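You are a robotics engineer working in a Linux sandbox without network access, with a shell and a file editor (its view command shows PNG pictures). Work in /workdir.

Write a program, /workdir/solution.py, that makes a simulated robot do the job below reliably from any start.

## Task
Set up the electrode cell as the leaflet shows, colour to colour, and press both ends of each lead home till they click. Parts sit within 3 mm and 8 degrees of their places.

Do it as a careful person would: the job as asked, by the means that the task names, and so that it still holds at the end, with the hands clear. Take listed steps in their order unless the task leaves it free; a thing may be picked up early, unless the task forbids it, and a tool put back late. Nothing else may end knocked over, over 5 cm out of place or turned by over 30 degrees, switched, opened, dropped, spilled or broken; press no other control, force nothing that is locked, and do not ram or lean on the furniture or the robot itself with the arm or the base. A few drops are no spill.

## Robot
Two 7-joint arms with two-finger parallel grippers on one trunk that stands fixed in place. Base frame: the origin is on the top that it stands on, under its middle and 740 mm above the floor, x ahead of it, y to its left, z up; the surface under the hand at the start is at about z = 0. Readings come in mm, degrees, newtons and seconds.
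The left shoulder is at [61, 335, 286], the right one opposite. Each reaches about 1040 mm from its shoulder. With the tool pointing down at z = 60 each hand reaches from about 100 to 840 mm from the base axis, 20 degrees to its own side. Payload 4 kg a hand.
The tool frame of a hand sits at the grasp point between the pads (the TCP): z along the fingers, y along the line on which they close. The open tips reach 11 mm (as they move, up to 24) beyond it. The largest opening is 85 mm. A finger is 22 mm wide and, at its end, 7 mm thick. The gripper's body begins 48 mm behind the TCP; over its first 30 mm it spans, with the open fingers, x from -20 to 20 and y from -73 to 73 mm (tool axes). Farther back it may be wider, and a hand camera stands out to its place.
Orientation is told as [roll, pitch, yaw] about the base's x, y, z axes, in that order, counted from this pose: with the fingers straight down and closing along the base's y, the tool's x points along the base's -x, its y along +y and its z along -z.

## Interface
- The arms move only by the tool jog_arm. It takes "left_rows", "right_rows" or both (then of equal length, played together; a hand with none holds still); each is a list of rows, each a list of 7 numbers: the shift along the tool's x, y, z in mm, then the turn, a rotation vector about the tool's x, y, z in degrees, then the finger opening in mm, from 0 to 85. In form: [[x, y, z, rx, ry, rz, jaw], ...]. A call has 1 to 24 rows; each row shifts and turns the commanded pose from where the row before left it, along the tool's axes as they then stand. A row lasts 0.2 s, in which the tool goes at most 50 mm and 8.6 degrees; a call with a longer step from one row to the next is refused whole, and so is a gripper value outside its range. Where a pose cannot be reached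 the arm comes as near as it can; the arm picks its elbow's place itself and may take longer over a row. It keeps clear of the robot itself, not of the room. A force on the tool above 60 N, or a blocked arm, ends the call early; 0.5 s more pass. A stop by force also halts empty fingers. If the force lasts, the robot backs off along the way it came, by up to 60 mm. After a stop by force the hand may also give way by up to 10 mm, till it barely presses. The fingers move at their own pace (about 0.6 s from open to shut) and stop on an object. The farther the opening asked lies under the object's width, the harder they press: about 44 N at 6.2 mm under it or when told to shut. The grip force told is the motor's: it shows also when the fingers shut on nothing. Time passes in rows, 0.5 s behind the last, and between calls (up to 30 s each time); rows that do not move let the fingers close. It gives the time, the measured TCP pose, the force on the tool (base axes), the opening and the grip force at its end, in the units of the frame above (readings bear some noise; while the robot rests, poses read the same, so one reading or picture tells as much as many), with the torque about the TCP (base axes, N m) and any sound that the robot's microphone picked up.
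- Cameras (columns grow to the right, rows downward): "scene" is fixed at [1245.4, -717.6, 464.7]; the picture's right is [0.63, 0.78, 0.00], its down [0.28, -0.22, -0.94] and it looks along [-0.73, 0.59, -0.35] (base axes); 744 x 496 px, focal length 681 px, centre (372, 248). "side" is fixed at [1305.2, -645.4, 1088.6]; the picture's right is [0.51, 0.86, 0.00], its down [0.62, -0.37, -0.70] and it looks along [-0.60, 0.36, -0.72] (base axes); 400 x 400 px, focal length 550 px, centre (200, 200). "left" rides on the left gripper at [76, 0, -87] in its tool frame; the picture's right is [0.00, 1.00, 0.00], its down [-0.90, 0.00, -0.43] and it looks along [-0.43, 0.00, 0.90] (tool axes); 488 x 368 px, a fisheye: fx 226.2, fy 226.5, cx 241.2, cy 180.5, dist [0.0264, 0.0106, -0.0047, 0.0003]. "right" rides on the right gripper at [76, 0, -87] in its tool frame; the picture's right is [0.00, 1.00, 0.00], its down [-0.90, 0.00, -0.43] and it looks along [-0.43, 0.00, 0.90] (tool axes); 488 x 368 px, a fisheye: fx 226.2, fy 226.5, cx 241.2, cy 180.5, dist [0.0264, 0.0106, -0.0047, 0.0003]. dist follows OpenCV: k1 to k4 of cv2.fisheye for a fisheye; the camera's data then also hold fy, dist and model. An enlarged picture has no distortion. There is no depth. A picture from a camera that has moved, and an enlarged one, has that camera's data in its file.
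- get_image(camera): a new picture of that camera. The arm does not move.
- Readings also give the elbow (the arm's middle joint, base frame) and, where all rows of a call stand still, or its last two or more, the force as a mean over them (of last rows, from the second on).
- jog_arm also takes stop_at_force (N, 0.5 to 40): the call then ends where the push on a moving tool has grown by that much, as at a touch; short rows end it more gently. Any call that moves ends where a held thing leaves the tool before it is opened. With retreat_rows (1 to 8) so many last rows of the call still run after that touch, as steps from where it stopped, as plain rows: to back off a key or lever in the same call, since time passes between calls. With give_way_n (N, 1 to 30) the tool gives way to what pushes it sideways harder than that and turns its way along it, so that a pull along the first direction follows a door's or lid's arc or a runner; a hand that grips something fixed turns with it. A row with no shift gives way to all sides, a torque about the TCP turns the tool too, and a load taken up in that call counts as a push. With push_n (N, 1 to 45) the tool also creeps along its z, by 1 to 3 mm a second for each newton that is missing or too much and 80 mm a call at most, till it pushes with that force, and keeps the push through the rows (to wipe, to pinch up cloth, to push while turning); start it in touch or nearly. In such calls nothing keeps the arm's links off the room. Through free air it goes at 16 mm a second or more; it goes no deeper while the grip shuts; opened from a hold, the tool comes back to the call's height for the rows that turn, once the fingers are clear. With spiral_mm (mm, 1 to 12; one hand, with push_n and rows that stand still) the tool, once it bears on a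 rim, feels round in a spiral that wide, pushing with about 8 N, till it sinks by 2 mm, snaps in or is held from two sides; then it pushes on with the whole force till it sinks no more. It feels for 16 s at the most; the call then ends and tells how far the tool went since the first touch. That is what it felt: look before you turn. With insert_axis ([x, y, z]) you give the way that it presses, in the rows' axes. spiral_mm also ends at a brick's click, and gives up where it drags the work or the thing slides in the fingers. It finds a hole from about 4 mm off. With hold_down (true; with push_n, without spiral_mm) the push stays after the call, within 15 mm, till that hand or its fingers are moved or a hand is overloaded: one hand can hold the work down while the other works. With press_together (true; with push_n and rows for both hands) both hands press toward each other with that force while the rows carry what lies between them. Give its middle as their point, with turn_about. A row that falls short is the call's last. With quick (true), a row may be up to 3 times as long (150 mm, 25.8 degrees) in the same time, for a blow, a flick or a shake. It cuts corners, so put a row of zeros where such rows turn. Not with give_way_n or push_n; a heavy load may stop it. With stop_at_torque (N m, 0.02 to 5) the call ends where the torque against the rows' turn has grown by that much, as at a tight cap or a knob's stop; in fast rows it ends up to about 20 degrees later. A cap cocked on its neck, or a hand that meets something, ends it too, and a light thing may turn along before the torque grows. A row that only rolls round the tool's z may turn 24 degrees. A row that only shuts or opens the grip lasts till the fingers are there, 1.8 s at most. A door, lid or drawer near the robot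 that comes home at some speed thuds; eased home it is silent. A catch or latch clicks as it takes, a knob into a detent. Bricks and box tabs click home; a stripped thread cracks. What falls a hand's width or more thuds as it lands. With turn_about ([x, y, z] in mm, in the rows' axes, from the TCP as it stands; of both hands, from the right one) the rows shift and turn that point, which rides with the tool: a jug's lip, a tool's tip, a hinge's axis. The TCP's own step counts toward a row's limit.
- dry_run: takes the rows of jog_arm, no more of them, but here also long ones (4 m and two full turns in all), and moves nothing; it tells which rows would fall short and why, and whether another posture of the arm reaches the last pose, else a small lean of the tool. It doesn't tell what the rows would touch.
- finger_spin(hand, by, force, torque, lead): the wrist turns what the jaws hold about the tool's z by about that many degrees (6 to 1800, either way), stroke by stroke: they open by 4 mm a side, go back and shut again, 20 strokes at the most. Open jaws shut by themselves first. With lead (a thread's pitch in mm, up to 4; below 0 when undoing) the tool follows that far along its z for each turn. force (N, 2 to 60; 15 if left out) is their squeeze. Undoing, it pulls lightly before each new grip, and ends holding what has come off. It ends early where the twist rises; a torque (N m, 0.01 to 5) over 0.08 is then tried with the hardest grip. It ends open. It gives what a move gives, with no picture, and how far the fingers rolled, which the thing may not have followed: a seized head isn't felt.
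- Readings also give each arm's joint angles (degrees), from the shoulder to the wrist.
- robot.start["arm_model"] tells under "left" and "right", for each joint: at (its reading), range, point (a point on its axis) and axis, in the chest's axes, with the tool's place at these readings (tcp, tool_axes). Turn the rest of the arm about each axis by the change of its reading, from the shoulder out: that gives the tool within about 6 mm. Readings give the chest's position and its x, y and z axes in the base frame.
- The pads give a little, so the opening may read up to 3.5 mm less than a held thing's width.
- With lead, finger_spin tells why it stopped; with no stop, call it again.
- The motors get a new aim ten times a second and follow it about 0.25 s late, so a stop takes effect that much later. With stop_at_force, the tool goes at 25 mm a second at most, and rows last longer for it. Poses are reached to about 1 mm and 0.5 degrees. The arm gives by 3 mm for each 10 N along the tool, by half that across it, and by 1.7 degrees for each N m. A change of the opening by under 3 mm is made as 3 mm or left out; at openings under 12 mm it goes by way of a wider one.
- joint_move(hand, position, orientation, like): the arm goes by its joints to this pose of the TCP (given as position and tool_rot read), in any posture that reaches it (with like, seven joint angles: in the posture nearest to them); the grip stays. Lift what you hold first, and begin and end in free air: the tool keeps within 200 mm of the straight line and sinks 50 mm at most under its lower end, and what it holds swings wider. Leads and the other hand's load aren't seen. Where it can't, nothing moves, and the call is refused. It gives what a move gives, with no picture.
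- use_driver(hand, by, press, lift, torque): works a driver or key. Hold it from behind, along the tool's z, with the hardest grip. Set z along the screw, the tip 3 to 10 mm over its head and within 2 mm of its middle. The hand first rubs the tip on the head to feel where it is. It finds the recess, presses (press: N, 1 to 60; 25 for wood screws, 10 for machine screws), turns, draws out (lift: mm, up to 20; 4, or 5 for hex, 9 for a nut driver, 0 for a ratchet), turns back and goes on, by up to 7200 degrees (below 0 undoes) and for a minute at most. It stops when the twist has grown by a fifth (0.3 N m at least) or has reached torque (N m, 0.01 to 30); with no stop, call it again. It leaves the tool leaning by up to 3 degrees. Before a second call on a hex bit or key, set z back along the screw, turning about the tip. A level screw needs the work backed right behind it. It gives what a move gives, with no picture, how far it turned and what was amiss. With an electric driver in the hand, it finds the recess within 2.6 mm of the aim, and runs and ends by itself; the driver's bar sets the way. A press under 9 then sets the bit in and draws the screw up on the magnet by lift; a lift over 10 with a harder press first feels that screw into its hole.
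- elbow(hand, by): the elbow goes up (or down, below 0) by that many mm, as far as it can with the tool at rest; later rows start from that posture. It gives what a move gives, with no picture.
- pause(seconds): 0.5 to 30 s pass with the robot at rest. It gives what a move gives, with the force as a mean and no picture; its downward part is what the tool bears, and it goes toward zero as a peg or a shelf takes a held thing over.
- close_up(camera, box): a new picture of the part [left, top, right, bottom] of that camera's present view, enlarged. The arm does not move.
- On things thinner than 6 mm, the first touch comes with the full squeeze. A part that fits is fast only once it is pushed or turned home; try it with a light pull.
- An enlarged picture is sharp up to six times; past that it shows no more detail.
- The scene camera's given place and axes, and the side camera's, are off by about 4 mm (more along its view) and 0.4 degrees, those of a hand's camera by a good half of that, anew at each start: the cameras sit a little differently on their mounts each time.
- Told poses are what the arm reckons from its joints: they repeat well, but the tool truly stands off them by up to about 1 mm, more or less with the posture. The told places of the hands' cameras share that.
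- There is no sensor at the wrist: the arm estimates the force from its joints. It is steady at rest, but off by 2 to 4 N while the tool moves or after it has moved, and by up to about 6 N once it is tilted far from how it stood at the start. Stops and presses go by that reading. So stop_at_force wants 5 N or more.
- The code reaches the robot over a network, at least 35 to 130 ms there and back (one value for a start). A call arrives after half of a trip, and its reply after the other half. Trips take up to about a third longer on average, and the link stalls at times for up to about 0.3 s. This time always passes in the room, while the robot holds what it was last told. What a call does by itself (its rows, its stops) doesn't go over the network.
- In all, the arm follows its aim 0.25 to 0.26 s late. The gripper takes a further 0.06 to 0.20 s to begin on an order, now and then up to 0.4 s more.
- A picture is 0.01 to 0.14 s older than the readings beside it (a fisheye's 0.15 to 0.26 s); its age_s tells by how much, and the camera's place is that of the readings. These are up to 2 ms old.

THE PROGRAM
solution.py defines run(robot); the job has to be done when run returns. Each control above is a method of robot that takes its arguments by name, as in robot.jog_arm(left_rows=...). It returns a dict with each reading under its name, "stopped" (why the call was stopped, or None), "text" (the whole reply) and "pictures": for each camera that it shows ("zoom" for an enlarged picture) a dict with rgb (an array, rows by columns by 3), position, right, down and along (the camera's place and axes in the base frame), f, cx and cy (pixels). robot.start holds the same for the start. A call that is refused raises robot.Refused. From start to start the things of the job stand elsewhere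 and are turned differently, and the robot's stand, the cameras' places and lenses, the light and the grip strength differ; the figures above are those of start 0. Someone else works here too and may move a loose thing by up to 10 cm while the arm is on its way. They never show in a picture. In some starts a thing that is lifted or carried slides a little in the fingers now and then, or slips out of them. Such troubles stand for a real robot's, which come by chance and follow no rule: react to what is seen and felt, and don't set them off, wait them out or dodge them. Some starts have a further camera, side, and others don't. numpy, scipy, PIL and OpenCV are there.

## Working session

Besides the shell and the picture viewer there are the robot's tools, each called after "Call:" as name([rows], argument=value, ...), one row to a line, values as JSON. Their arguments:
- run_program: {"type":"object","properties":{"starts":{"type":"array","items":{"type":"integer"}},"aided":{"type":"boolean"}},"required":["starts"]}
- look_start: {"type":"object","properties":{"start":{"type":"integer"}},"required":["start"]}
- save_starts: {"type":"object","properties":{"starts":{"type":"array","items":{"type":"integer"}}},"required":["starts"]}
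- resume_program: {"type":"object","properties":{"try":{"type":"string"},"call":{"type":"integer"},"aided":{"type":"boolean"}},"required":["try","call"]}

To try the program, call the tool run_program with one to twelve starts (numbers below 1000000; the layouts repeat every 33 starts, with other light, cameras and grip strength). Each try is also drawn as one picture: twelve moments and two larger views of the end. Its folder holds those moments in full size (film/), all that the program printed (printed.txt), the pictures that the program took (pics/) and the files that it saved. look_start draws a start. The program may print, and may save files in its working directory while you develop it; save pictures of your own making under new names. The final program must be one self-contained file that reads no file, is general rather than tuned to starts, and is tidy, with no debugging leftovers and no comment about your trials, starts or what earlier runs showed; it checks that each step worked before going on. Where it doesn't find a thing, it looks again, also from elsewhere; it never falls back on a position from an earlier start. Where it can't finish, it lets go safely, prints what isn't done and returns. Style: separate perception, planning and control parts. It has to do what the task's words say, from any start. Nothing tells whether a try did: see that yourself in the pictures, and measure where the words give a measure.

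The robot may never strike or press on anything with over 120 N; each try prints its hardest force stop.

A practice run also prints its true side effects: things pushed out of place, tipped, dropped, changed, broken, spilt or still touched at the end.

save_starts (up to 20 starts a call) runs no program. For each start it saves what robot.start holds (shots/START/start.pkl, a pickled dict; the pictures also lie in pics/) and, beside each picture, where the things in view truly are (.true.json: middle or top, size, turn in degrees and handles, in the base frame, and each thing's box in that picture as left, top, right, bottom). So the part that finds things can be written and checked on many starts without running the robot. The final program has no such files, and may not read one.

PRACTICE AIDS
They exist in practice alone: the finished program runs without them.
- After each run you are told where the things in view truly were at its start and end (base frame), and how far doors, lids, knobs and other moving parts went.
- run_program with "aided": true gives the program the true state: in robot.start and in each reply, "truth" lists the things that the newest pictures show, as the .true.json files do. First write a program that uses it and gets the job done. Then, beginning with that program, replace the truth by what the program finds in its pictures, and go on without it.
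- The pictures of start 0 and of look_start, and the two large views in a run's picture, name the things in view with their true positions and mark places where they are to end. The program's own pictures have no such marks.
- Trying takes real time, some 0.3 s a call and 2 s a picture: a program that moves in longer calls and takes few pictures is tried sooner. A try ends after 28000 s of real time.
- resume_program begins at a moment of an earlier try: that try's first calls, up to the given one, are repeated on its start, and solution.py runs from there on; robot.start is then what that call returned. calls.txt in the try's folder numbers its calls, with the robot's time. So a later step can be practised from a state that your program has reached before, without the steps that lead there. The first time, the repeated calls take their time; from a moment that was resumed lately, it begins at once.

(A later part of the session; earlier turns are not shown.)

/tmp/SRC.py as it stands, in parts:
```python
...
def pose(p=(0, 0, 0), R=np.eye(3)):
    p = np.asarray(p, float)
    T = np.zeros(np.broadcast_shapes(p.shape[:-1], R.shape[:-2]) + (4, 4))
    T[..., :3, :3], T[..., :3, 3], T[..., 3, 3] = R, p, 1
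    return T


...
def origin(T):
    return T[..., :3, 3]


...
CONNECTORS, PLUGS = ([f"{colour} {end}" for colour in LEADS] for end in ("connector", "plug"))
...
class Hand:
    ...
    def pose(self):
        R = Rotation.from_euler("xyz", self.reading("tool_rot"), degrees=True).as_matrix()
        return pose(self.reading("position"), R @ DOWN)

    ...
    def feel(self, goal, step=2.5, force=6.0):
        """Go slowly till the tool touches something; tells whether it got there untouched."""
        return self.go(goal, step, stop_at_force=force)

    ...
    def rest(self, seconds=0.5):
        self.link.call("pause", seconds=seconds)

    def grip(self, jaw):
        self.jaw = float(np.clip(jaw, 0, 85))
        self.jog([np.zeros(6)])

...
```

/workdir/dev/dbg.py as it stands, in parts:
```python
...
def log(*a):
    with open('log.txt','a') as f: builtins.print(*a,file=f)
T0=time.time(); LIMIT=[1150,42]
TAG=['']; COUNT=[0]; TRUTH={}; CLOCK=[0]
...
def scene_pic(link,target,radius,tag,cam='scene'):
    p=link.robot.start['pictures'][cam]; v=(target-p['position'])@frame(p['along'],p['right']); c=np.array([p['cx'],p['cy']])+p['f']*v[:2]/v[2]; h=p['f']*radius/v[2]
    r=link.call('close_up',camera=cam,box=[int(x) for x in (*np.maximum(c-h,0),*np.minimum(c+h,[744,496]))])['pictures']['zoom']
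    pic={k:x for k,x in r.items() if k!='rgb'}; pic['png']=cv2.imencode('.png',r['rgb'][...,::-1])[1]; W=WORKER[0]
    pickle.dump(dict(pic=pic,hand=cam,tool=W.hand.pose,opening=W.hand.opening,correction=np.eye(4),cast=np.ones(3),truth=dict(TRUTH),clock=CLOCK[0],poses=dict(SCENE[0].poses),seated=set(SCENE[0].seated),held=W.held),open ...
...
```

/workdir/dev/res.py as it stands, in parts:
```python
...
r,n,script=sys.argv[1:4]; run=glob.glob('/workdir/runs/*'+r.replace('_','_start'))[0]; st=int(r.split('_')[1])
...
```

```bash
cd /workdir && cat src/a_geometry.py src/b_view.py
```

```text
"""Set up the electrode cell as its leaflet shows.

The glass goes into the ring, the magnet into the glass, the lid on top with its fork round the
rod, the gas tube and the electrodes into the holes of their colours, the connectors onto the
electrodes and the plugs into their sockets.

The file has five parts: geometry, perception, planning, control and the job itself.
Lengths are in mm, angles in degrees (joint angles in radians), poses are 4 x 4 matrices.
"""
import re
from contextlib import contextmanager, nullcontext, suppress
from typing import NamedTuple

import cv2
import numpy as np
from scipy import ndimage
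from scipy.spatial.transform import Rotation

# ======================================================================================
# Geometry
# ======================================================================================

X, Y, Z = np.eye(3)
DOWN = np.diag([-1.0, 1.0, -1.0])       # the tool's axes at roll = pitch = yaw = 0


class Trouble(Exception):
    """A step didn't work out; it may be tried again."""


def norm(v):
    return np.linalg.norm(v, axis=-1)


def dot(a, b):
    return (a * b).sum(-1, keepdims=True)


def unit(v):
    v = np.asarray(v, float)
    return v / np.maximum(norm(v), 1e-9)[..., None]


def angle(a, b):
    return np.degrees(np.arccos(np.clip(dot(unit(a), unit(b))[..., 0], -1, 1)))


def heading(degrees, elevation=0.0):
    a, e = np.broadcast_arrays(np.radians(degrees), np.radians(elevation))
    return np.stack([np.cos(a) * np.cos(e), np.sin(a) * np.cos(e), np.sin(e)], -1)


def grid(*values):
    """All combinations of the values, as one flat array for each."""
    return [g.ravel() for g in np.meshgrid(*[np.asarray(v, float) for v in values], indexing="ij")]


def turn(axis, degrees):
    """Rotation matrices about a unit axis."""
    k = np.cross(np.eye(3), np.asarray(axis, float)[..., None, :])
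    a = np.radians(degrees)[..., None, None]
    return np.eye(3) + np.sin(a) * k + (1 - np.cos(a)) * (k @ k)


def rotvec(R):
    return Rotation.from_matrix(R.reshape(-1, 3, 3)).as_rotvec(degrees=True).reshape(R.shape[:-1])


def frame(z, x):
    """The rotation with this z axis and an x axis as near as can be to the given one."""
    z = unit(z)
    x = unit(x - z * dot(np.asarray(x, float), z))
    return np.stack(np.broadcast_arrays(x, np.cross(z, x), z), -1)


def pose(p=(0, 0, 0), R=np.eye(3)):
    p = np.asarray(p, float)
    T = np.zeros(np.broadcast_shapes(p.shape[:-1], R.shape[:-2]) + (4, 4))
    T[..., :3, :3], T[..., :3, 3], T[..., 3, 3] = R, p, 1
    return T


def spin(axis, degrees):
    return pose(R=turn(axis, degrees))


def origin(T):
    return T[..., :3, 3]


def axis(T, i):
    return T[..., :3, i]


def shifted(T, by):
    return pose(origin(T) + by, T[..., :3, :3])


def invert(T):
    R = T[..., :3, :3].swapaxes(-1, -2)
    return pose(-(R @ T[..., :3, 3:])[..., 0], R)


def carry(T, points):
    """Points, given in the frames T, in the frame that T is given in."""
    points = np.asarray(points, float)
    if points.ndim == 1:
        return T[..., :3, :3] @ points + origin(T)
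    return points @ T[..., :3, :3].swapaxes(-1, -2) + origin(T)[..., None, :]


def gap(A, B):
    """Distance and angle between two poses."""
    D = invert(A) @ B
    return norm(origin(D)), norm(rotvec(D[..., :3, :3]))


def straight(A, B, step=45.0, twist=7.5):
    """Poses on the straight way from A (left out) to B."""
    distance, degrees = gap(A, B)
    count = int(max(1, np.ceil(distance / step), np.ceil(degrees / twist)))
    s = np.arange(1, count + 1) / count
    v = rotvec(A[:3, :3].T @ B[:3, :3])
    return pose(origin(A) + s[:, None] * (origin(B) - origin(A)), A[:3, :3] @ turn(unit(v), s * degrees))


def box(xs, ys, zs):
    low, high = np.array([xs, ys, zs], float).T
    return pose((low + high) / 2), (high - low) / 2, False


def post(a, b, radius):
    a, b = np.array(a, float), np.array(b, float)
    return pose((a + b) / 2, frame(b - a, [0.3, 0.5, 0.1])), np.array([radius, radius, norm(b - a) / 2]), True


def placed(T, solids):
    return [(T @ P, half, is_round) for P, half, is_round in solids]


class Obstacles:
    """The table top and a list of solids: (pose, half sizes, whether it is a cylinder about z)."""

    def __init__(self, solids, floor=0.0):
        self.solids, self.floor = solids, floor
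        self.leash = np.zeros(3), np.inf                  # from where, and how far, a cable lets the hand go

    def distance(self, points, within=130.0):
        flat = points.reshape(-1, 3)
        distance = flat[:, 2] - self.floor
        x, y, z = np.ascontiguousarray(flat.T)
        for T, half, is_round in self.solids:
            (cx, cy, cz), (ex, ey, ez) = origin(T), abs(T[:3, :3]) @ half + within
            near = np.flatnonzero((abs(x - cx) < ex) & (abs(y - cy) < ey) & (abs(z - cz) < ez))
            local = abs((flat[near] - origin(T)) @ T[:3, :3])
            if is_round:
                a = b = np.hypot(local[:, 0], local[:, 1]) - half[0]
            else:
                a, b = local[:, 0] - half[0], local[:, 1] - half[1]
            c = local[:, 2] - half[2]
            outside = np.maximum(a, 0) ** 2 + np.maximum(c, 0) ** 2 + (0 if is_round else np.maximum(b, 0) ** 2)
            inside = np.minimum(np.maximum(np.maximum(a, b), c), 0)
            distance[near] = np.minimum(distance[near], np.sqrt(outside) + inside)
        return distance.reshape(points.shape[:-1])

    def clearance(self, centres, radii):
        return (self.distance(centres, np.max(radii) + 40) - radii).min(-1)

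    def room(self, tools, spheres):
        """How far the hand keeps from everything at these poses."""
        return np.minimum(self.clearance(carry(tools, spheres[0]), spheres[1]), self.leash[1] - norm(origin(tools) - self.leash[0]))

    def hides(self, points, eye):
        """Whether something stands between points and an eye."""
        rays = points[..., None, :] + np.linspace(0.08, 1, 36)[:, None] ** 2 * (eye - points)[..., None, :]
        return self.distance(rays, 5).min(-1) < 0.3

    def in_sight(self, eyes, target, spare=18.0):
        """Whether nothing stands between the eyes and a target, its near surroundings aside."""
        reach = norm(eyes - target)[..., None, None]
        steps = spare + np.linspace(0, 1, 24)[:, None] ** 1.5 * (reach - spare)
        return self.clearance(target + unit(eyes - target)[..., None, :] * steps, 7.0) > 0


def tip_reach(opening):
    """How far the fingertips lie beyond the TCP: they swing on links as they close."""
    return np.sqrt(57.5 ** 2 - (opening / 2 - 5.7) ** 2) - 33.0


def finger_solids(opening):
    face, tip = opening / 2 + 0.5, tip_reach(opening)
    return [box([-x, x], sorted([side * face, side * (face + y)]), [tip - back, tip - front])
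            for side in (-1, 1) for x, y, back, front in ((11, 7, 38, 0), (8, 14, 38, 7), (16, 36, 80, 38))]


# The hand camera in the tool frame; its axes are the picture's right, its down and the view.
CAMERA = pose([76, 0, -87], frame([-0.431, 0, 0.902], Y))


# ======================================================================================
# Perception
# ======================================================================================

HUES = {"red": 2, "green": 133, "blue": -139, "yellow": 50}
# What the inside of an outline is like against its outside: a view's layer, and a gain.
LOOKS = {"light": (0, 4.0), "dark": (0, -4.0), "pale": (0, 12.0), "dim": (0, -12.0),
         **{colour: (i + 1, 3.0) for i, colour in enumerate(HUES)}}


def optics(picture):
    """Focal lengths, centre and fisheye distortion of the camera that took a picture."""
    return (np.array([picture["f"], picture.get("fy", picture["f"])]), np.array([picture["cx"], picture["cy"]]),
            picture["dist"] if picture.get("model") == "fisheye" else None)


def camera_pose(picture):
    return pose(picture["position"], frame(picture["along"], picture["right"]))


def project(v, focal, centre, dist):
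    """Pixel places of points in a camera's frame."""
    if dist is None:
        return centre + focal * v[..., :2] / np.maximum(v[..., 2:], 1e-3)
    r = np.maximum(np.hypot(v[..., :1], v[..., 1:2]), 1e-9)
    t = np.arctan2(r, v[..., 2:])
    return centre + focal * v[..., :2] / r * t * np.polyval([*dist[::-1], 1], t * t)


def colour_cast(rgb):
    """The colour of grey, which most of the room is."""
    pixels = rgb[::3, ::3].reshape(-1, 3).astype(np.float32)
    pixels = pixels[(pixels.min(1) > 30) & (pixels.max(1) < 245)]
    return np.median(pixels / pixels.mean(1, keepdims=True), 0)


class View:
    """A picture with its camera, split into layers: brightness, and how much of each colour."""

    def __init__(self, picture, correction, cast):
        self.camera = correction @ camera_pose(picture)
        self.eye = origin(self.camera)
        self.focal, self.centre, self.dist = optics(picture)
        self.size = np.array(picture["rgb"].shape[1::-1])
        self.screen = []                                  # solids that are known to hide things from it
        r, g, b = cv2.split(cv2.GaussianBlur(picture["rgb"].astype(np.float32) / np.float32(cast), (0, 0), 0.7))
        bright = np.maximum(np.maximum(r, g), b) + 10
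        u, v = (r - (g + b) / 2) / bright, (g - b) * 0.866 / bright
        layers = [(r + g + b) / 3]
        for hue in HUES.values():
            c, s, _ = np.float32(heading(hue))
            layers.append(np.clip((u * c + v * s - 1.3 * abs(v * c - u * s) - 0.08) / 0.3, 0, 1))
        self.layers = np.array(layers)

    def move(self, by):
        self.camera, self.eye = shifted(self.camera, by), self.eye + by

    def project(self, points):
        return project((points - self.eye) @ self.camera[:3, :3], self.focal, self.centre, self.dist) - 0.5

    def shows(self, points, margin=2):
        pixels = self.project(points)
        inside = ((pixels > margin) & (pixels < self.size - 1 - margin)).all(-1)
        return inside & ~Obstacles(self.screen, -np.inf).hides(points, self.eye) if self.screen else inside

    def sample(self, layer, points):
        pixels = self.project(points)
        places = np.broadcast_arrays(layer, pixels[..., 1], pixels[..., 0])
        return ndimage.map_coordinates(self.layers, places, order=1, mode="nearest")


# ---- Models: lists of convex parts, each given by its corners and its looks ----

def disc(centre, radius, normal=Z):
    R = frame(normal, [0.3, 0.5, 0.1])
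    return centre + radius * heading(np.arange(0, 360, 10 if radius > 10 else 20)) @ R.T


def rod(a, b, radius, end_radius=None):
    a, b = np.array(a, float), np.array(b, float)
    return np.r_[disc(a, radius, b - a), disc(b, end_radius or radius, b - a)]


def block(xs, ys, zs):
    return np.stack(grid(xs, ys, zs), -1)


def outline(model, eye, count):
    """About so many points on a model's outlines: places, outward directions and looks."""
    R = frame(model[0][0].mean(0) - eye, [0.3, 0.5, 0.1])
    loops = []
    for corners, _ in model:
        v = (corners - eye) @ R
        flat = v[:, :2] / v[:, 2:]
        order = cv2.convexHull(np.float32(flat * 1000), returnPoints=False).ravel()
        order = np.r_[order, order[0]]
        loops.append((corners[order], flat[order], np.r_[0, np.cumsum(norm(np.diff(flat[order], axis=0)))]))
    step = sum(length[-1] for _, _, length in loops) / count
    places, tangents, parts = [], [], []
    for i, (corners, _, length) in enumerate(loops):
        s = np.arange(step / 2, length[-1], step)
        k = np.searchsorted(length, s) - 1
        side = corners[k + 1] - corners[k]
        places.append(corners[k] + side * ((s - length[k]) / (length[k + 1] - length[k]))[:, None])
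        tangents.append(side)
        parts.append(np.full(len(s), i))
    places, tangents, parts = map(np.concatenate, (places, tangents, parts))
    looks = np.array([LOOKS[name] for _, name in model])[parts]
    v = (places - eye) @ R
    keep = np.ones(len(places), bool)
    for i, (_, flat, _) in enumerate(loops):              # parts that look alike merge
        alike = np.flatnonzero((looks == LOOKS[model[i][1]]).all(1) & (parts != i))
        side, off = unit(np.diff(flat, axis=0)), (v[alike, :2] / v[alike, 2:])[:, None] - flat[:-1]
        keep[alike] &= (side[:, 0] * off[..., 1] - side[:, 1] * off[..., 0] < -0.002).any(1)
    return places[keep], unit(np.cross(tangents, places - eye))[keep], looks[keep]


def find_edges(view, places, outward, looks, reach):
    """How far outward of each place its edge lies in the picture, and how clear it is (0 to 1)."""
    pixel = norm(places - view.eye) / view.focal[0]
    step = np.maximum(reach / 6, 0.9 * pixel)
    s = np.arange(-8, 9) * step[:, None]
    values = view.sample(looks[:, :1], places[:, None] + s[..., None] * outward[:, None])
    inner, outer = values[:, :-2], values[:, 2:]
    drop = (inner - outer) * looks[:, 1:]
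    contrast = np.tanh(drop / np.where(looks[:, :1] == 0, (inner + outer) / 2 + 15, 1))[:, 1:-1]
    before, at, after = drop[:, :-2], drop[:, 1:-1], drop[:, 2:]
    contrast = np.where((at >= before) & (at > after), np.maximum(contrast, 0), 0)
    best = (np.arange(len(places)), (contrast * np.exp(-(np.arange(-6, 7) / 6) ** 2)).argmax(1))
    fine = (after - before)[best] / np.maximum(2 * (2 * at - before - after)[best], 1e-6)
    return s[:, 2:-2][best] + np.clip(fine, -0.5, 0.5) * step, contrast[best], pixel


def fit(model, views, guess, spread, reaches, axes=np.eye(3), count=160):
    """Move a model from a guess onto its edges in the views. Gives the pose and the share of the
    outline that the views bear out.

    The spread tells how far off the guess may be, along and about the axes. The edges are sought
    within each of the reaches in turn.
    """
    spread = np.array(spread) * np.r_[1, 1, 1, np.radians([1, 1, 1])]
    T, moved, share = guess, np.zeros(6), 0.0
    for reach in reaches:
        rows = []
        for view in views:
            places, outward, looks = outline(model, carry(invert(T), view.eye), count)
            places, outward = carry(T, places), outward @ T[:3, :3].T
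            seen = view.shows(places)
            places, outward = places[seen], outward[seen]
            rows.append(np.column_stack([outward @ axes, np.cross(places - origin(T), outward) @ axes,
                                         *find_edges(view, places, outward, looks[seen], reach)]))
        rows = np.concatenate(rows)
        J, (off, clear, pixel) = rows[:, :6] * spread, rows[:, 6:].T
        width, change = np.maximum(reach / 3, pixel), np.zeros(6)
        for _ in range(4):
            weight = clear / (1 + ((off - J @ change) / width) ** 2) ** 2 / (3 * width) ** 2
            change = np.linalg.solve(J.T * weight @ J + np.eye(6), J.T * weight @ off - moved)
        moved += change
        shift, twist = (change * spread).reshape(2, 3) @ axes.T
        T = pose(origin(T) + shift, turn(unit(twist), np.degrees(norm(twist))) @ T[:3, :3])
        share = (clear * np.exp(-((off - J @ change) / (1.5 * width)) ** 2)).sum() / max(len(rows), 0.6 * count)
    return T, share


def best_fit(model, views, guesses, spread, reach, axes=np.eye(3)):
    """The best fit from several guesses, whose outlines may be up to the reach off."""
    pixel = min(norm(origin(guesses[0]) - view.eye) / view.focal[0] for view in views)
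    reaches = np.geomspace(reach, max(2 * pixel, 1.2), 8)
    if len(guesses) > 3:
        shares = [fit(model, views, T, spread, reaches[:3], axes, 80)[1] for T in guesses]
        guesses = [guesses[i] for i in np.argsort(shares)[::-1][:max(3, len(guesses) // 6)]]
    return max((fit(model, views, T, spread, reaches, axes) for T in guesses), key=lambda found: found[1])


def calibrate(series, height):
    """From where a hand's camera is told to be to where it is, in the tool frame.

    Each series holds tool poses that differ only in their roll, and where one mark of known height
    was seen from each. Through a camera that is put right, the mark stays in its place.
    """
    count = 6 + 3 * len(series)
    rows = [np.c_[np.diag([0.4] * 3 + [230.0] * 3), np.zeros((6, count - 5))]]
    for i, sightings in enumerate(series):
        mark = np.eye(count)[6 + 3 * i:9 + 3 * i]
        rows.append(1.4 * np.r_[mark[2], height])
        for tool, seen in sightings:
            R, ray = tool[:3, :3], seen - origin(tool @ CAMERA)
            change = np.c_[R, np.cross(R.T, ray).T, np.zeros((3, count - 6))]
            rows.append((7 * np.eye(3) - 6 * np.outer(unit(ray), unit(ray))) @ np.c_[change - mark, -seen])
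    rows = np.vstack(rows)
    shift, twist = np.linalg.lstsq(rows[:, :-1], rows[:, -1], rcond=None)[0][:6].reshape(2, 3)
    return pose(origin(CAMERA) + shift, turn(unit(twist), np.degrees(norm(twist)))) @ pose(-origin(CAMERA))


def spots(view, look, height, radius, inner, area):
    """Places at this height that look like a disc or a ring, as (strength, place)."""
    cell = max(1.5, (radius - inner) / 6)
    xs, ys = (np.arange(low, high, cell) for low, high in area)
    places = np.stack(np.broadcast_arrays(xs[:, None], ys, height), -1)
    layer, gain = LOOKS[look]
    x, y = np.moveaxis(np.float32(view.project(places)), -1, 0)
    values = cv2.remap(view.layers[layer], x, y, cv2.INTER_LINEAR, borderMode=cv2.BORDER_REPLICATE)
    count = int((1.4 * radius + 6) / cell)
    r = np.hypot(*np.ogrid[-count:count + 1, -count:count + 1]) * cell
    inside = (r < radius) & (r >= inner)
    if layer > 0:
        kernel = np.exp(-(r / radius) ** 2)
        kernel /= kernel.sum()
    else:
        around = ~inside & (r < count * cell) & (r > inner / 1.4)
        kernel = inside / inside.sum() - around / around.sum()
        values = np.log(values + 15) * np.float32(np.sign(gain))
        if inner:
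            values = np.tanh(abs(gain) * ndimage.white_tophat(values, int(2.5 * (radius - inner) / cell)))
    strength = cv2.filter2D(values, -1, np.float32(kernel))
    strength *= (x > 0) & (y > 0) & (x < view.size[0]) & (y < view.size[1])
    peaks = (strength == ndimage.maximum_filter(strength, 2 * int((radius + 8) / cell) + 1)) & (strength > 0.1)
    return list(zip(strength[peaks], places[peaks]))


def colour_depth(view, colour):
    """How many pixels each one lies inside a colour; below zero outside it. A cable across it doesn't count."""
    mask = np.uint8(view.layers[LOOKS[colour][0]] > 0.4)
    crossed = cv2.dilate(np.uint8(np.delete(view.layers, [0, LOOKS[colour][0]], 0).max(0) > 0.4), np.ones((5, 5), np.uint8))
    mask |= crossed & cv2.morphologyEx(mask, cv2.MORPH_CLOSE, cv2.getStructuringElement(cv2.MORPH_ELLIPSE, (21, 21)))
    return cv2.distanceTransform(mask, cv2.DIST_L2, 5) - cv2.distanceTransform(1 - mask, cv2.DIST_L2, 5)


def depth_at(views, depths, places):
    """How far places lie inside a colour in each of the views."""
    return np.array([ndimage.map_coordinates(depth.T, np.moveaxis(view.project(places), -1, 0), order=1)
                     * norm(places - view.eye) / view.focal[0] for view, depth in zip(views, depths)])


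def hidden(views, places):
    return ~np.array([view.shows(places) for view in views])


def coloured_places(colour, views):
    """Places along the middle of whatever has this colour, cables included: rows of x, y, z and radius.
    Every view has to show the colour at such a place, unless it is hidden from it."""
    depths, places, radii = [colour_depth(view, colour) for view in views], [], []
    for view, depth in zip(views, depths):
        row, column = np.argwhere((depth > 1) & (depth > ndimage.maximum_filter(depth, 3) - 0.6))[::2].T
        rays = np.c_[(np.c_[column, row] + 0.5 - view.centre) / view.focal, np.ones(len(row))] @ view.camera[:3, :3].T
        lines = view.eye + rays[:, None] * ((np.arange(1, 165, 1.5) - view.eye[2]) / rays[:, 2:])[..., None]
        sizes = np.maximum(depth_at(views, depths, lines), 0)
        best = np.sqrt(np.minimum(sizes, depth[row, column, None] / 1.5)).sum(0).argmax(1)
        places.append(lines[np.arange(len(best)), best])
        radii.append(sizes[:, np.arange(len(best)), best])
    places, radii = np.concatenate(places), np.concatenate(radii, 1)
    shown = radii > 0.3
    rows = np.c_[places, np.where(shown, radii, np.inf).min(0)][(shown | hidden(views, places)).all(0) & (shown.sum(0) > 1)]
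    rows = rows[np.argsort(-rows[:, 3])]
    rows = rows[np.unique(rows[:, :3] // 3, axis=0, return_index=True)[1]]
    return rows[(norm(rows[:, None, :3] - rows[:, :3]) < 8).sum(1) > 2]


class Cord(NamedTuple):
    """A stretch of cable from an end on."""
    places: np.ndarray
    directions: np.ndarray
    lengths: np.ndarray                 # from that end
    errors: np.ndarray                  # about how far each place may be off


def trace_cable(colour, views, solid, starts, directions, step=4.0):
    """Follow a cable from the likeliest of the starts, on the smooth line that the views bear out best."""
    depths = [colour_depth(view, colour) for view in views]
    bends = np.r_[[Z], heading(*grid(np.arange(0, 360, 45), [83, 73, 58]))]
    paths, costs = starts[:, None], np.zeros(len(starts))
    for _ in range(40):
        ways = bends @ frame(directions, [0.3, 0.5, 0.1]).swapaxes(1, 2)
        places = paths[:, -1:] + step * ways
        misfit = np.clip(1.3 - depth_at(views, depths, places), 0, np.where(hidden(views, paths[:, -1]), 0.8, 3)[..., None])
        costs = (costs[:, None] + misfit.sum(0) + (angle(bends, Z) / 17) ** 2 / 2 + places[..., 2] / 400
                 + np.maximum(1.5 - solid.distance(places, 5), 0)).ravel()
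        order = np.argsort(costs)[:2000]
        states = np.c_[places.reshape(-1, 3)[order] / 1.2, ways.reshape(-1, 3)[order] * 4]
        order = order[np.sort(np.unique(np.round(states), axis=0, return_index=True)[1])[:250]]
        paths = np.concatenate([paths[order // len(bends)], places.reshape(-1, 1, 3)[order]], 1)
        directions, costs = ways.reshape(-1, 3)[order], costs[order]
    path = paths[0]
    directions = unit(np.gradient(ndimage.uniform_filter1d(path, 3, axis=0, mode="nearest"), axis=0))
    across = unit(np.cross(directions, [path - view.eye for view in views]))
    across *= (depth_at(views, depths, path) > 0)[..., None]
    known = np.linalg.eigvalsh(np.einsum("vpi,vpj->pij", across, across))[:, 1]
    return Cord(path, directions, step * np.arange(len(path)), 0.7 / np.sqrt(np.maximum(known, 1e-6)))
```

```bash
cd /workdir && cat dev/ed.py dev/res.py dev/x6.py dev/sum.py dev/hi.sh dev/lo.sh dev/tr.py dev/ov.py dev/l.py dev/t23.py dev/t24.py; ls runs | tail -20; nproc; free -g
```

```text
import glob
def _p(f): return glob.glob(f'/workdir/src/{f}_*.py')[0] if len(f)==1 else '/workdir/'+f
def sub(f,a,b,n=1):
    f=_p(f); s=open(f).read(); assert s.count(a)>=1,(f,a); assert n==0 or s.count(a)==n,(f,a,s.count(a)); open(f,'w').write(s.replace(a,b))
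def between(f,a,b,new):
    f=_p(f); s=open(f).read(); i=s.index(a); j=s.index(b,i+1) if b else len(s); open(f,'w').write(s[:i]+new+s[j:])
# res.py RUN_START DUMPNUMBER script.py : solution.py that goes on from the state of that dump; script defines go(job)
import sys,glob,pickle,base64,numpy as np,subprocess
r,n,script=sys.argv[1:4]; run=glob.glob('/workdir/runs/*'+r.replace('_','_start'))[0]; st=int(r.split('_')[1])
d=pickle.load(open(glob.glob(f'{run}/v/v{int(n):04d}_*.pkl')[0],'rb')); d.pop('pic')
try: s=pickle.load(open(f'{run}/v/start.pk','rb'))
except FileNotFoundError:
    s=pickle.load(open(f'/workdir/shots/{st}/start.pkl','rb'))
s={k:s[k] for k in('arm_model','chest position','chest axes','pictures')}
for p in s['pictures'].values(): p['rgb']=p['rgb'].shape if hasattr(p['rgb'],'shape') else p['rgb']
blob=base64.b64encode(pickle.dumps((d,s,int(n)),4)).decode()
body=''.join(open(f).read() for f in sorted(glob.glob('/workdir/src/*.py'))+['/workdir/dev/dbg.py',script])
open('/workdir/solution.py','w').write(body+f'''
import base64
class Fake:
    def __init__(s,robot,start): s.robot,s.start=robot,start
    def __getattr__(s,k): return getattr(s.robot,k)
def _run(robot):
    d,s,n=pickle.loads(base64.b64decode("{blob}"))
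    for p in s['pictures'].values(): p['rgb']=np.zeros(p['rgb'],np.uint8)
    job=Job(Fake(robot,{{**robot.start,**robot.pause(seconds=0.5),**s}})); COUNT[0]=n+2
    job.hand.correction,job.hand.cast=d['correction'],d['cast']; S=job.scene
    S.poses.update(d['poses']); S.seated=set(d['seated'])
    for name in S.seated: S.unrack(name)
    for k,v in d.get('scene',{{}}).items(): setattr(S,k,v)
    if d.get('far') is not None: job.observer.scene_camera.correction=d['far']
    S.other_arm=job.helper.hand.solids()
    go(job)
''')
def go(job):
    h=job.hand; L=h.link; h.jaw=5; A=h.aim
    def pic(tag):
        scene_pic(L,np.array([700,-130,20.]),260,tag); log(tag,origin(h.pose),h.force,*[n[0]+n.split()[1][0]+str(np.array(TRUTH[n]['centre']).astype(int).tolist()) for n in PLUGS+CONNECTORS if n in TRUTH])
    pic('s')
    for z in (100,140,180,215): h.go(shifted(A,(z-A[2,3])*Z),10); pic('s')
    B=h.aim; C=pose([511,-247,215],turn(Z,-60)@B[:3,:3])
    for T in straight(B,C,34): h.go(T,10); pic('s')
    for z in (160,110,64): h.go(shifted(C,(z-215)*Z),10); pic('s')
# sum.py RUN [starts]: one line for each try, and its troubles
import sys,glob,re,os
runs=sorted(glob.glob(f'/workdir/runs/{sys.argv[1]}_start*'),key=lambda r:int(r.split('start')[1]))
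ab=lambda n:''.join(w[0] for w in n.split()) if ' ' in n else n[:2]
for r in runs:
    s=r.split('start')[1]
    if sys.argv[2:] and s not in sys.argv[2:]: continue
    L=[l for l in open(r+'/log.txt') if l[0]=='>']; out=[]; pend=''
    for l in L:
        m=re.match(r'> *#(\d+) (\w+) ((?:\w+ (?:electrode|connector|plug))|\w+|) ?(.*)',l)
        if l.startswith('> EXC') or l.startswith('> REFUSED') : out.append(l[2:230].strip())
        if 'no route' in l: pend+='R'
        if re.match(r'> +press',l): pend+='.'
        if re.match(r'> +seek',l): pend+='s'
        if not m: continue
        n,fn,name,rest=m.groups()
        if fn in('fetch','hoist','nudge_magnet','press_home','put_down') and not(fn=='put_down' and l[1]==' '): pend+={'fetch':'F','hoist':'H','nudge_magnet':'n','press_home':'P','put_down':'B'}[fn]
        if fn in('inspect','inspect_end') and '= False' in rest: pend+='?'
        if fn=='attempt':
            t=re.search(r'TROUBLE (.*?)( true#|$)',rest); out.append(ab(name)+pend+(f'#{n}[{t.group(1).strip().replace("the ","").replace(name+" ","")}]' if t else '')); pend=''
    print(s+':',' '.join(out),pend,'|',re.findall(r'#(\d+)',''.join(L[-6:]))[-1:],L[-1][2:].strip(),open(r+'/printed.txt').read().strip()[:200] if os.path.exists(r+'/printed.txt') else '')
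#!/bin/bash
# hi.sh run-number start [grep pattern]
r=$(ls -d /workdir/runs/*$1_start$2); grep '^>' $r/log.txt | grep -E "${3:-.}" | cut -c2-${W:-210}
#!/bin/bash
# lo.sh run start first last
r=$(ls -d /workdir/runs/*$1_start$2); awk -v a=$3 -v b=$4 '{if(match($0,/#[0-9]+/)){n=substr($0,RSTART+1,RLENGTH-1)+0} if(n>=a&&n<=b)print}' $r/log.txt | sed -e "s/'stop_at_force'/saf/; s/the force on the tool changed by as much as was asked; the.*backed//; s/jog_a //; s/stopped in row/STOP/" | cut -c1-${W:-230}
import pickle,glob,sys
# tr.py RUN_START first last names(short, comma)  : truth changes over time
r,s=sys.argv[1].split('_'); a,b=int(sys.argv[2]),int(sys.argv[3]); last={}
for f in sorted(glob.glob(f'/workdir/runs/{r}_start{s}/v/v*.pkl')):
    n=int(f.split('/')[-1][1:5])
    if not a<=n<=b: continue
    t=pickle.load(open(f,'rb'))['truth']; out=[]
    for k in t:
        sh=''.join(w[0] for w in k.split())
        if len(sys.argv)>4 and sh not in sys.argv[4].split(','): continue
        c=[int(x) for x in t[k]['centre']]
        if k not in last or max(abs(x-y) for x,y in zip(c,last[k]))>4: out.append(f"{sh}{c}t{t[k]['tilt']}".replace(' ','')); last[k]=c
    if out: print(f.split('/')[-1][1:24],*out)
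# ov.py cols scale run:tag,tag ... : pictures with the believed models drawn in
exec(open('/workdir/dev/l.py').read())
def overlay(f,draw=True):
    v=loadv(f); d=raw(f); im=v.rgb.copy(); P=dict(d['poses']); nm=v.name.split('-',1)[1].replace('-',' ') if '-' in v.name else ''
    if d.get('held') is not None and draw:
        miss=[n for n in SEATS if n not in P and n not in d['seated']]
        n=nm if nm in miss else miss[0] if miss else None
        if n: show(v,KINDS[n].model,d['tool']@d['held'],im,(255,0,255),60)
    for n,T in P.items():
        if draw and n!='leaflet' and v.shows(carry(T,KINDS[n].model[0][0])).any(): show(v,KINDS[n].model,T,im,(0,255,255),60 if KINDS[n].size<50 else 200)
    return cv2.resize(im,None,fx=480/max(im.shape),fy=480/max(im.shape),interpolation=cv2.INTER_AREA),f.split('start')[1].split('/')[0]+' '+v.name
def files(specs):
    F=[]
    for a in specs:
        r,tags=a.split(':'); r=r.replace('_','_start')
        for t in tags.split(','): F+=sorted(glob.glob(f'/workdir/runs/*{r}/v/v*{t}*.pkl'))
    return F
if __name__=='__main__':
    R=[overlay(f,not os.environ.get('RAW')) for f in files(sys.argv[3:])]
    tile([r[0] for r in R],int(sys.argv[1]),float(sys.argv[2]),names=[r[1] for r in R])
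exec(open('/workdir/dev/lib.py').read().split("if __name__")[0])
np.set_printoptions(precision=2,suppress=True,linewidth=200)
RUNS=[f'019_start{i}' for i in(0,2,3,7,9,11,12,14)]+[f'018_start{i}' for i in(1,10,17)]
exec(open('/workdir/dev/l.py').read())
def load_plan(run,n):
    r,s=run.split('_'); D=f'/workdir/runs/{r}_start{s}/v/'
    st=pickle.load(open(D+'start.pk','rb')); 
    import __main__
    d,name=pickle.load(open(D+f'plan{n}.pk','rb'))
    sc=Scene(d['open_side']); sc.__dict__.update(d)
    hand='right' if sc.open_side<0 else 'left'
    return Arm(st['arm_model'][hand],pose(st['chest position'],np.array(st['chest axes']).T)),sc,name
if __name__=='__main__':
  for a in sys.argv[1:]:
    run,n=a.split(':'); arm,sc,name=load_plan(run,n)
    poses,cost=handy_poses(arm,sc,name)
    print(a,name,sc.seated&set(CONNECTORS))
    P=poses.reshape(12,-1,4,4) if False else poses
    yaw=np.degrees(np.arctan2(P[:,1,2],P[:,0,2])).round()
    ys=sorted(set(yaw)); print('z-heading     ',' '.join(f'{y:5.0f}' for y in ys))
    for pl in np.unique(origin(P)[:,:2].round(),axis=0):
        m=(norm(origin(P)[:,:2]-pl)<2)
        print(f'{pl}'.ljust(14),' '.join(f'{cost[m&(yaw==y)][0]:5.1f}' for y in ys))
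exec(open('/workdir/dev/l.py').read())
for a in sys.argv[1:]:
    r,s,n=a.split('_'); D=f'/workdir/runs/{r}_start{s}/v/'
    st=pickle.load(open(D+'start.pk','rb')); d=pickle.load(open(D+f'route{n}.pk','rb'))
    arm=Arm(st['arm_model'][d['hand']],pose(st['chest position'],np.array(st['chest axes']).T)); W=Obstacles(d['solids']); sp=d['sp']; start=d['start']; goal=d['st'][0]
    print(a,'q',np.degrees(d['q']).round(),'want',np.degrees(d['po']).round(),'room',W.room(np.array([start,goal]),sp),'cruise',d['cruise'])
    for h in (200,240,290,350,420,480):
        A,B=arm.raised(start,h),arm.raised(goal,h); up=straight(start,A,20); dn=straight(goal,B,20)
        rise=arm.follow(d['q'],[start,*up]); sink=arm.follow(arm.solve(goal,d['po'])[0],[goal,*dn])
        print(h,'room up',W.room(up,sp).min().round(1),'down',W.room(dn,sp).min().round(1),'rise',None if rise is None else np.degrees(rise[-1]).round(),'sink',None if sink is None else np.degrees(sink[-1]).round())
031_start16
031_start19
031_start2
031_start3
031_start33
031_start5
031_start8
032_start0
032_start10
032_start12
032_start13
032_start14
032_start16
032_start19
032_start2
032_start3
032_start33
032_start5
032_start8
033_start5
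2
               total        used        free      shared  buff/cache   available
Mem:               3           0           3           0           0           3
Swap:              0           0           0
```

```bash
cd /workdir && W=200 dev/lo.sh 032 5 245 272; python3 dev/tr.py 032_5 200 290 gp,gc,rp,rc,bp,bc; sed -n 255,270p runs/032_start5/calls.txt | cut -c1-200; ls runs/032_start5/v | sed -n '/v02[4-7]/p'
```

```text
  #246 t351.3 r16 [498.8, -18.3, 169.1] [-17, -18, 155] F [0.2, 0.7, 0.5] o 17.6  
  #249 t354.6 r8 [444.8, 12.6, 159.8] [-25, -10, 117] F [0.1, -0.8, -0.6] o 17.6  
>      ends ['blue connector']  [104, 0, 0]
> #251 inspect_end blue connector = True [518.5  25.8   6.5]z[1.0, -0.07, 0.02]y86.1 d[ 3.6 -0.  -1.2] true#251 [518, 28, 8] y86 t90 
> #251 plan_install blue connector = Plan(14.6 tilt 60 G[ 2.7 21.1 -0.2] to [ 469.9 -102.7  147.3]z[0.0, -0.01, 1.0]y9.9) 
> #251 plan_fetch blue connector = Plan(8.1 tilt 90 G[ -1.   22.6 -12.5] to [ 520.6 -256.9    7.5]z[0.44, -0.9, 0.0]y25.9) 
  #252 t359.7 r2 [518.2, 9.5, 153.9] [-25, -10, 117] F [-0.6, -0.3, -0.3] o 17.6  
  #255 t363.0 r8 [572.5, -22.3, 164.4] [-17, -18, 155] F [-0.2, 0.6, 0.2] o 17.9  
> #257 inspect_cord blue connector = z[9, 7, 4, 3, 2, 2, 2, 2, 7, 5, 5] e[1, 1, 1, 1, 1, 1, 1, 1, 1, 1, 4] [518.5  25.8   6.5]z[1.0, -0.07, 0.02]y86.1  true#257 [518, 28, 8] y86 t90 
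> #257 plan_hoist blue connector = Hoist(4.8 at [530.7  51.9  24. ] hang 52 to [ 580.6 -296.9   76.5]) 
  #258 t365.8 r1 [572.3, -22.1, 163.9] [-17, -18, 155] F [-0.2, 0.1, 0.1] o 22.1  
  #259 t367.5 r6 [503.5, 13.0, 88.4] [-10, 1, 176] F [0.5, -0.2, 0.3] o 21.8  
>      share 0.84
>   #261 refine blue connector = True [518.2  25.6   6.6]z[1.0, -0.08, 0.02]y85.7 d[-0.3 -0.2  0. ] true#261 [518, 28, 8] y86 t90 
  #262 t370.3 r5 [503.7, 17.7, 64.8] [-10, 1, 176] F [0.3, -0.9, -0.6] o 21.8 {saf: 6.0} 
  #263 t371.6 r4 [504.4, 18.5, 47.6] [-10, 1, 176] F [-0.1, 0.1, 0.9] o 21.8 {saf: 6.0} 
  #264 t373.8 r8 [505.0, 22.8, 29.2] [-10, 1, 176] F [0.4, 1.1, 1.1] o 21.8 {saf: 6.0} 
  #265 t375.0 r1 [505.2, 22.3, 29.0] [-10, 2, 176] F [1.5, 0.6, 0.3] o 14.7  
  #266 t376.9 r7 [505.0, 22.5, 63.5] [-10, 2, 176] F [0.7, -0.3, -1.4] o 14.7 {saf: 12} 
>  #266 take blue connector  
  #267 t380.5 r15 [511.0, -246.9, 63.9] [-10, 0, 116] F [0.3, 0.0, -0.5] o 14.7  ['heard: thud, thud']
  #268 t381.5 r2 [512.3, -246.6, 58.1] [-10, 0, 116] F [-0.2, 0.1, 0.1] o 14.7 {saf: 6.0} 
  #269 t382.2 r1 [510.9, -248.6, 56.0] [-10, 0, 116] F [0.9, 0.1, 0.5] o 14.7 {saf: 6.0} 
  #270 t385.6 r14 [511.6, -248.4, 29.6] [-10, 0, 116] F [-0.3, 0.0, 3.7] o 14.7 {saf: 6.0} 
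  #271 t386.4 r1 [511.7, -248.4, 29.6] [-10, 0, 116] F [-0.3, -0.2, 3.9] o 14.7  
  #272 t387.4 r1 [511.5, -248.1, 29.0] [-10, 0, 116] F [-0.6, 0.3, -0.1] o 26.9  
0205_in_hand-red-electr gc[455,-117,65]t0 gc[734,-246,7]t90 gp[843,-203,6]t90 rc[655,-10,8]t90 rp[859,-147,6]t90 bc[518,28,8]t90 bp[801,-18,6]t90
0278_inspect_end-blue-c gc[762,-203,-734]t90 gp[861,-523,-734]t90 rc[663,-24,8]t90 rp[836,-267,6]t90 bc[526,-257,8]t90 bp[761,-44,6]t90
255 363.0 s jog_arm
256 364.1 s pause
257 364.2 s close_up
258 365.8 s jog_arm
259 367.5 s jog_arm
260 368.6 s pause
261 368.7 s close_up
262 370.3 s jog_arm
263 371.6 s jog_arm
264 373.8 s jog_arm
265 375.0 s jog_arm
266 376.9 s jog_arm
267 380.5 s jog_arm
268 381.5 s jog_arm
269 382.2 s jog_arm
270 385.6 s jog_arm
v0242_check-green-electrode.pkl
v0245_inspect_end-blue-connector.pkl
v0248_inspect_end-blue-connector.pkl
v0251_inspect_end-blue-connector.pkl
v0254_inspect_cord-blue-connector.pkl
v0257_inspect_cord-blue-connector.pkl
v0261_refine-blue-connector.pkl
v0278_inspect_end-blue-connector.pkl
```

```bash
cd /workdir && sed -i 's/LIMIT=\[1150,42\]/LIMIT=[1600,75]/' dev/dbg.py && cat > dev/x7.py <<'E'
def go(job):
    h=job.hand; L=h.link; h.jaw=22; A=h.aim
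    def pic(tag):
        scene_pic(L,np.array([720,-130,20.]),240,tag); log(tag,origin(h.pose),h.force,*[n[0]+n.split()[1][0]+str(np.array(TRUTH[n]['centre']).astype(int).tolist()) for n in PLUGS+CONNECTORS if n in TRUTH])
    pic('s')
    h.rest(5); pic('s')
    for p in ([503.5,13,88.4],[503.7,17.7,64.8],[504.4,18.5,47.6],[505,22.8,29.2]): h.feel(pose(p,A[:3,:3]),5); pic('s')
    h.grip(5); pic('s')
    for z in (33,38,45,63): h.feel(pose([505,22.5,z],A[:3,:3]),5,12); pic('s')
E
python3 dev/res.py 032_5 257 dev/x7.py
```

```text
(no output)
```

Call:
resume_program(try="032_start5", call=261, aided=true)

```text
start 5: the program ran to its end; ended at 387 s after 23 calls; force stops 0; side effects: blue clip is still touched; picture: runs/034_start5/film.png
truly, at the start (base frame, mm): glass cell middle [289.0, -285.0, 30.0], turned 67.0 degrees; stirring magnet middle [608.0, -212.0, 6.0], turned -109.0 degrees; cell lid middle [421.0, -255.0, 11.0], turned -99.0 degrees; green electrode middle [268.0, -156.0, 51.0], turned -19.0 degrees; red electrode middle [192.0, -130.0, 51.0], turned -19.0 degrees; blue electrode middle [306.0, -168.0, 51.0], turned -19.0 degrees; yellow gas tube middle [230.0, -143.0, 52.0], turned -19.0 degrees; green connector middle [734.0, -246.0, 7.0], turned 167.0 degrees; green plug middle [843.0, -203.0, 6.0], turned -91.0 degrees; red connector middle [655.0, -10.0, 8.0], turned -27.0 degrees; red plug middle [859.0, -147.0, 6.0], turned 96.0 degrees; blue connector middle [518.0, 28.0, 8.0], turned 86.0 degrees; blue plug middle [801.0, -18.0, 6.0], turned 96.0 degrees; leaflet middle [594.0, 219.0, 133.0], turned -1.0 degrees; potentiostat middle [530.0, -118.0, 56.0], turned 0.0 degrees; blue lead middle [682.0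, -11.0, 4.0]
truly, at the end (base frame, mm): glass cell middle [456.0, -117.0, 65.0], turned 135.0 degrees; stirring magnet middle [455.0, -116.0, 45.0], turned -108.0 degrees; cell lid middle [456.0, -105.0, 98.0], turned 1.0 degrees; green electrode middle [443.0, -130.0, 106.0], turned -50.0 degrees; red electrode middle [470.0, -130.0, 106.0], turned -109.0 degrees; blue electrode middle [469.0, -103.0, 106.0], turned -49.0 degrees; yellow gas tube middle [443.0, -103.0, 107.0], turned -79.0 degrees; green connector middle [734.0, -246.0, 7.0], turned 167.0 degrees; green plug middle [843.0, -203.0, 6.0], turned -91.0 degrees; red connector middle [655.0, -10.0, 8.0], turned -27.0 degrees; red plug middle [859.0, -147.0, 6.0], turned 96.0 degrees; blue connector middle [517.0, 29.0, 42.0], turned 86.0 degrees; blue plug middle [800.0, -18.0, 6.0], turned 95.0 degrees; potentiostat middle [530.0, -118.0, 56.0], turned 0.0 degrees; blue lead middle [680.0, -10.0, 13.0]; leaflet middle [594.0, 219.0, 133.0], turned -1.0 degrees
```

```bash
cd /workdir && cut -c1-260 runs/033_start5/log.txt | head -30; echo; cut -c1-220 runs/034_start5/log.txt | grep '^s'
```

```text
s [504.9  22.2  63.3] [ 0.8 -0.4 -1.1] bp[798, -18, 6] gp[861, -523, -734] rp[836, -267, 6] bc[519, 29, 42] gc[762, -203, -734] rc[662, -24, 8]
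  #265 t379.6 jog_a r4 [504.9, 22.6, 100.2] [-10, 2, 176] F [0.3, -0.5, -1.9] o 14.7  
s [504.9  22.6 100.2] [ 0.3 -0.5 -1.9] bp[798, -18, 6] gp[861, -523, -734] rp[836, -267, 6] bc[519, 29, 79] gc[762, -203, -734] rc[663, -24, 8]
  #267 t381.1 jog_a r4 [504.6, 22.1, 139.9] [-10, 2, 176] F [0.4, 0.1, -0.4] o 14.7  
s [504.6  22.1 139.9] [ 0.4  0.1 -0.4] bp[792, -15, 6] gp[861, -523, -734] rp[836, -267, 6] bc[518, 29, 119] gc[762, -203, -734] rc[663, -24, 8]
  #269 t382.6 jog_a r4 [504.6, 22.3, 180.1] [-10, 2, 176] F [0.2, -0.4, -0.8] o 14.7  
s [504.6  22.3 180.1] [ 0.2 -0.4 -0.8] bp[781, -9, 6] gp[861, -523, -734] rp[836, -267, 6] bc[518, 29, 159] gc[762, -203, -734] rc[663, -24, 8]
  #271 t384.0 jog_a r4 [504.8, 22.6, 214.5] [-10, 2, 176] F [1.3, 0.4, -0.9] o 14.7  
s [504.8  22.6 214.5] [ 1.3  0.4 -0.9] bp[770, -4, 6] gp[861, -523, -734] rp[836, -267, 6] bc[518, 29, 194] gc[762, -203, -734] rc[663, -24, 8]
  #273 t385.5 jog_a r4 [505.8, -11.8, 214.8] [-10, 2, 168] F [-0.4, 0.2, -1.1] o 14.7  
s [505.8 -11.8 214.8] [-0.4  0.2 -1.1] bp[769, -4, 6] gp[861, -523, -734] rp[836, -267, 6] bc[520, -7, 194] gc[762, -203, -734] rc[663, -24, 8]
  #275 t386.9 jog_a r4 [506.1, -44.9, 215.1] [-10, 2, 161] F [-0.4, 1.1, -0.2] o 14.7  
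s [506.1 -44.9 215.1] [-0.4  1.1 -0.2] bp[769, -4, 6] gp[861, -523, -734] rp[836, -267, 6] bc[521, -42, 194] gc[762, -203, -734] rc[663, -24, 8]
  #277 t388.4 jog_a r4 [507.0, -78.8, 215.5] [-10, 1, 153] F [1.3, 0.9, -0.2] o 14.7  
s [507.  -78.8 215.5] [ 1.3  0.9 -0.2] bp[769, -4, 6] gp[861, -523, -734] rp[836, -267, 6] bc[522, -78, 194] gc[762, -203, -734] rc[663, -24, 8]
  #279 t389.9 jog_a r4 [507.7, -112.4, 214.4] [-10, 2, 146] F [-0.5, 0.0, 0.0] o 14.7  
s [ 507.7 -112.4  214.4] [-0.5  0.   0. ] bp[769, -4, 6] gp[861, -523, -734] rp[836, -267, 6] bc[522, -114, 193] gc[762, -203, -734] rc[663, -24, 8]
  #281 t391.4 jog_a r4 [508.2, -146.3, 215.6] [-10, 2, 138] F [-0.2, 0.6, -0.9] o 14.7  
s [ 508.2 -146.3  215.6] [-0.2  0.6 -0.9] bp[769, -4, 6] gp[861, -523, -734] rp[836, -267, 6] bc[523, -150, 194] gc[762, -203, -734] rc[663, -24, 8]
  #283 t392.8 jog_a r4 [508.8, -178.9, 215.8] [-10, 2, 131] F [1.1, 0.6, -0.8] o 14.7  
s [ 508.8 -178.9  215.8] [ 1.1  0.6 -0.8] bp[758, -6, 6] gp[861, -523, -734] rp[836, -267, 6] bc[523, -184, 194] gc[762, -203, -734] rc[663, -24, 8]
  #285 t394.3 jog_a r4 [509.8, -213.4, 215.6] [-10, 2, 123] F [0.1, 1.1, -1.2] o 14.7  
s [ 509.8 -213.4  215.6] [ 0.1  1.1 -1.2] bp[740, -11, 6] gp[861, -523, -734] rp[836, -267, 6] bc[523, -220, 194] gc[762, -203, -734] rc[663, -24, 8]
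  #287 t395.8 jog_a r4 [510.2, -246.8, 215.2] [-10, 2, 116] F [1.1, 0.3, -1.2] o 14.7  
s [ 510.2 -246.8  215.2] [ 1.1  0.3 -1.2] bp[719, -19, 6] gp[861, -523, -734] rp[836, -267, 6] bc[522, -256, 194] gc[762, -203, -734] rc[663, -24, 8]
  #289 t397.6 jog_a r6 [510.3, -247.1, 160.2] [-10, 2, 116] F [-0.1, -1.3, 0.9] o 14.7  
s [ 510.3 -247.1  160.2] [-0.1 -1.3  0.9] bp[718, -19, 6] gp[861, -523, -734] rp[836, -267, 6] bc[522, -256, 139] gc[762, -203, -734] rc[663, -24, 8]
  #291 t399.3 jog_a r5 [509.9, -246.9, 110.8] [-10, 2, 116] F [1.1, -0.6, 0.1] o 14.7  
s [ 509.9 -246.9  110.8] [ 1.1 -0.6  0.1] bp[718, -19, 6] gp[861, -523, -734] rp[836, -267, 6] bc[522, -256, 89] gc[762, -203, -734] rc[663, -24, 8]
  #293 t401.0 jog_a r5 [510.9, -247.3, 64.4] [-10, 2, 116] F [-1.1, -0.3, 0.8] o 14.7  

s [503.2  13.2  88.7] [ 0.5 -0.2  0.2] bp[801, -18, 6] gp[843, -203, 6] rp[859, -147, 6] bc[518, 28, 8] gc[734, -246, 7] rc[655, -10, 8]
s [503.1  13.2  88.7] [0.6 0.  0.3] bp[801, -18, 6] gp[843, -203, 6] rp[859, -147, 6] bc[518, 28, 8] gc[734, -246, 7] rc[655, -10, 8]
s [503.3  13.2  87.4] [ 0.2 -0.1  1.1] bp[801, -18, 6] gp[843, -203, 6] rp[859, -147, 6] bc[518, 28, 8] gc[734, -246, 7] rc[655, -10, 8]
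s [504.   17.8  64.3] [-0.2 -1.2  0.8] bp[801, -18, 6] gp[843, -203, 6] rp[859, -147, 6] bc[518, 28, 8] gc[734, -246, 7] rc[655, -10, 8]
s [504.8  18.8  46.8] [-0.2 -0.6  0. ] bp[801, -18, 6] gp[843, -203, 6] rp[859, -147, 6] bc[518, 28, 8] gc[734, -246, 7] rc[655, -10, 8]
s [506.4  22.9  29. ] [ 1.2 -0.1  1.2] bp[801, -18, 6] gp[843, -203, 6] rp[859, -147, 6] bc[518, 28, 8] gc[734, -246, 7] rc[655, -10, 8]
s [506.3  22.8  28.9] [0.9 0.  1.2] bp[801, -18, 6] gp[843, -203, 6] rp[859, -147, 6] bc[518, 29, 8] gc[734, -246, 7] rc[655, -10, 8]
s [505.6  22.3  32.7] [-0.5  0.1 -0.9] bp[801, -18, 6] gp[843, -203, 6] rp[859, -147, 6] bc[518, 29, 12] gc[734, -246, 7] rc[655, -10, 8]
s [506.   22.5  37.7] [ 0.3  0.9 -0.9] bp[801, -18, 6] gp[843, -203, 6] rp[859, -147, 6] bc[518, 29, 17] gc[734, -246, 7] rc[655, -10, 8]
s [506.2  22.9  44.6] [ 0.2  0.  -0.5] bp[801, -18, 6] gp[843, -203, 6] rp[859, -147, 6] bc[518, 29, 24] gc[734, -246, 7] rc[655, -10, 8]
s [505.5  22.1  63. ] [ 0.3  0.1 -0.1] bp[800, -18, 6] gp[843, -203, 6] rp[859, -147, 6] bc[517, 29, 42] gc[734, -246, 7] rc[655, -10, 8]
```

```bash
cd /workdir && cat > dev/x7.py <<'E'
def go(job):
    h=job.hand; L=h.link; h.jaw=5; A=h.aim
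    def pic(tag):
        scene_pic(L,np.array([720,-130,20.]),240,tag); log(tag,origin(h.pose),h.force,*[n[0]+n.split()[1][0]+str(np.array(TRUTH[n]['centre']).astype(int).tolist()) for n in PLUGS+CONNECTORS if n in TRUTH])
    pic('s')
    h.feel(pose([505,22.5,64],A[:3,:3]),5,12); pic('s')
    for z in (100,140,180): h.feel(pose([505,22.5,z],A[:3,:3]),5,12); pic('s')
E
python3 dev/res.py 032_5 257 dev/x7.py
```

```text
(no output)
```

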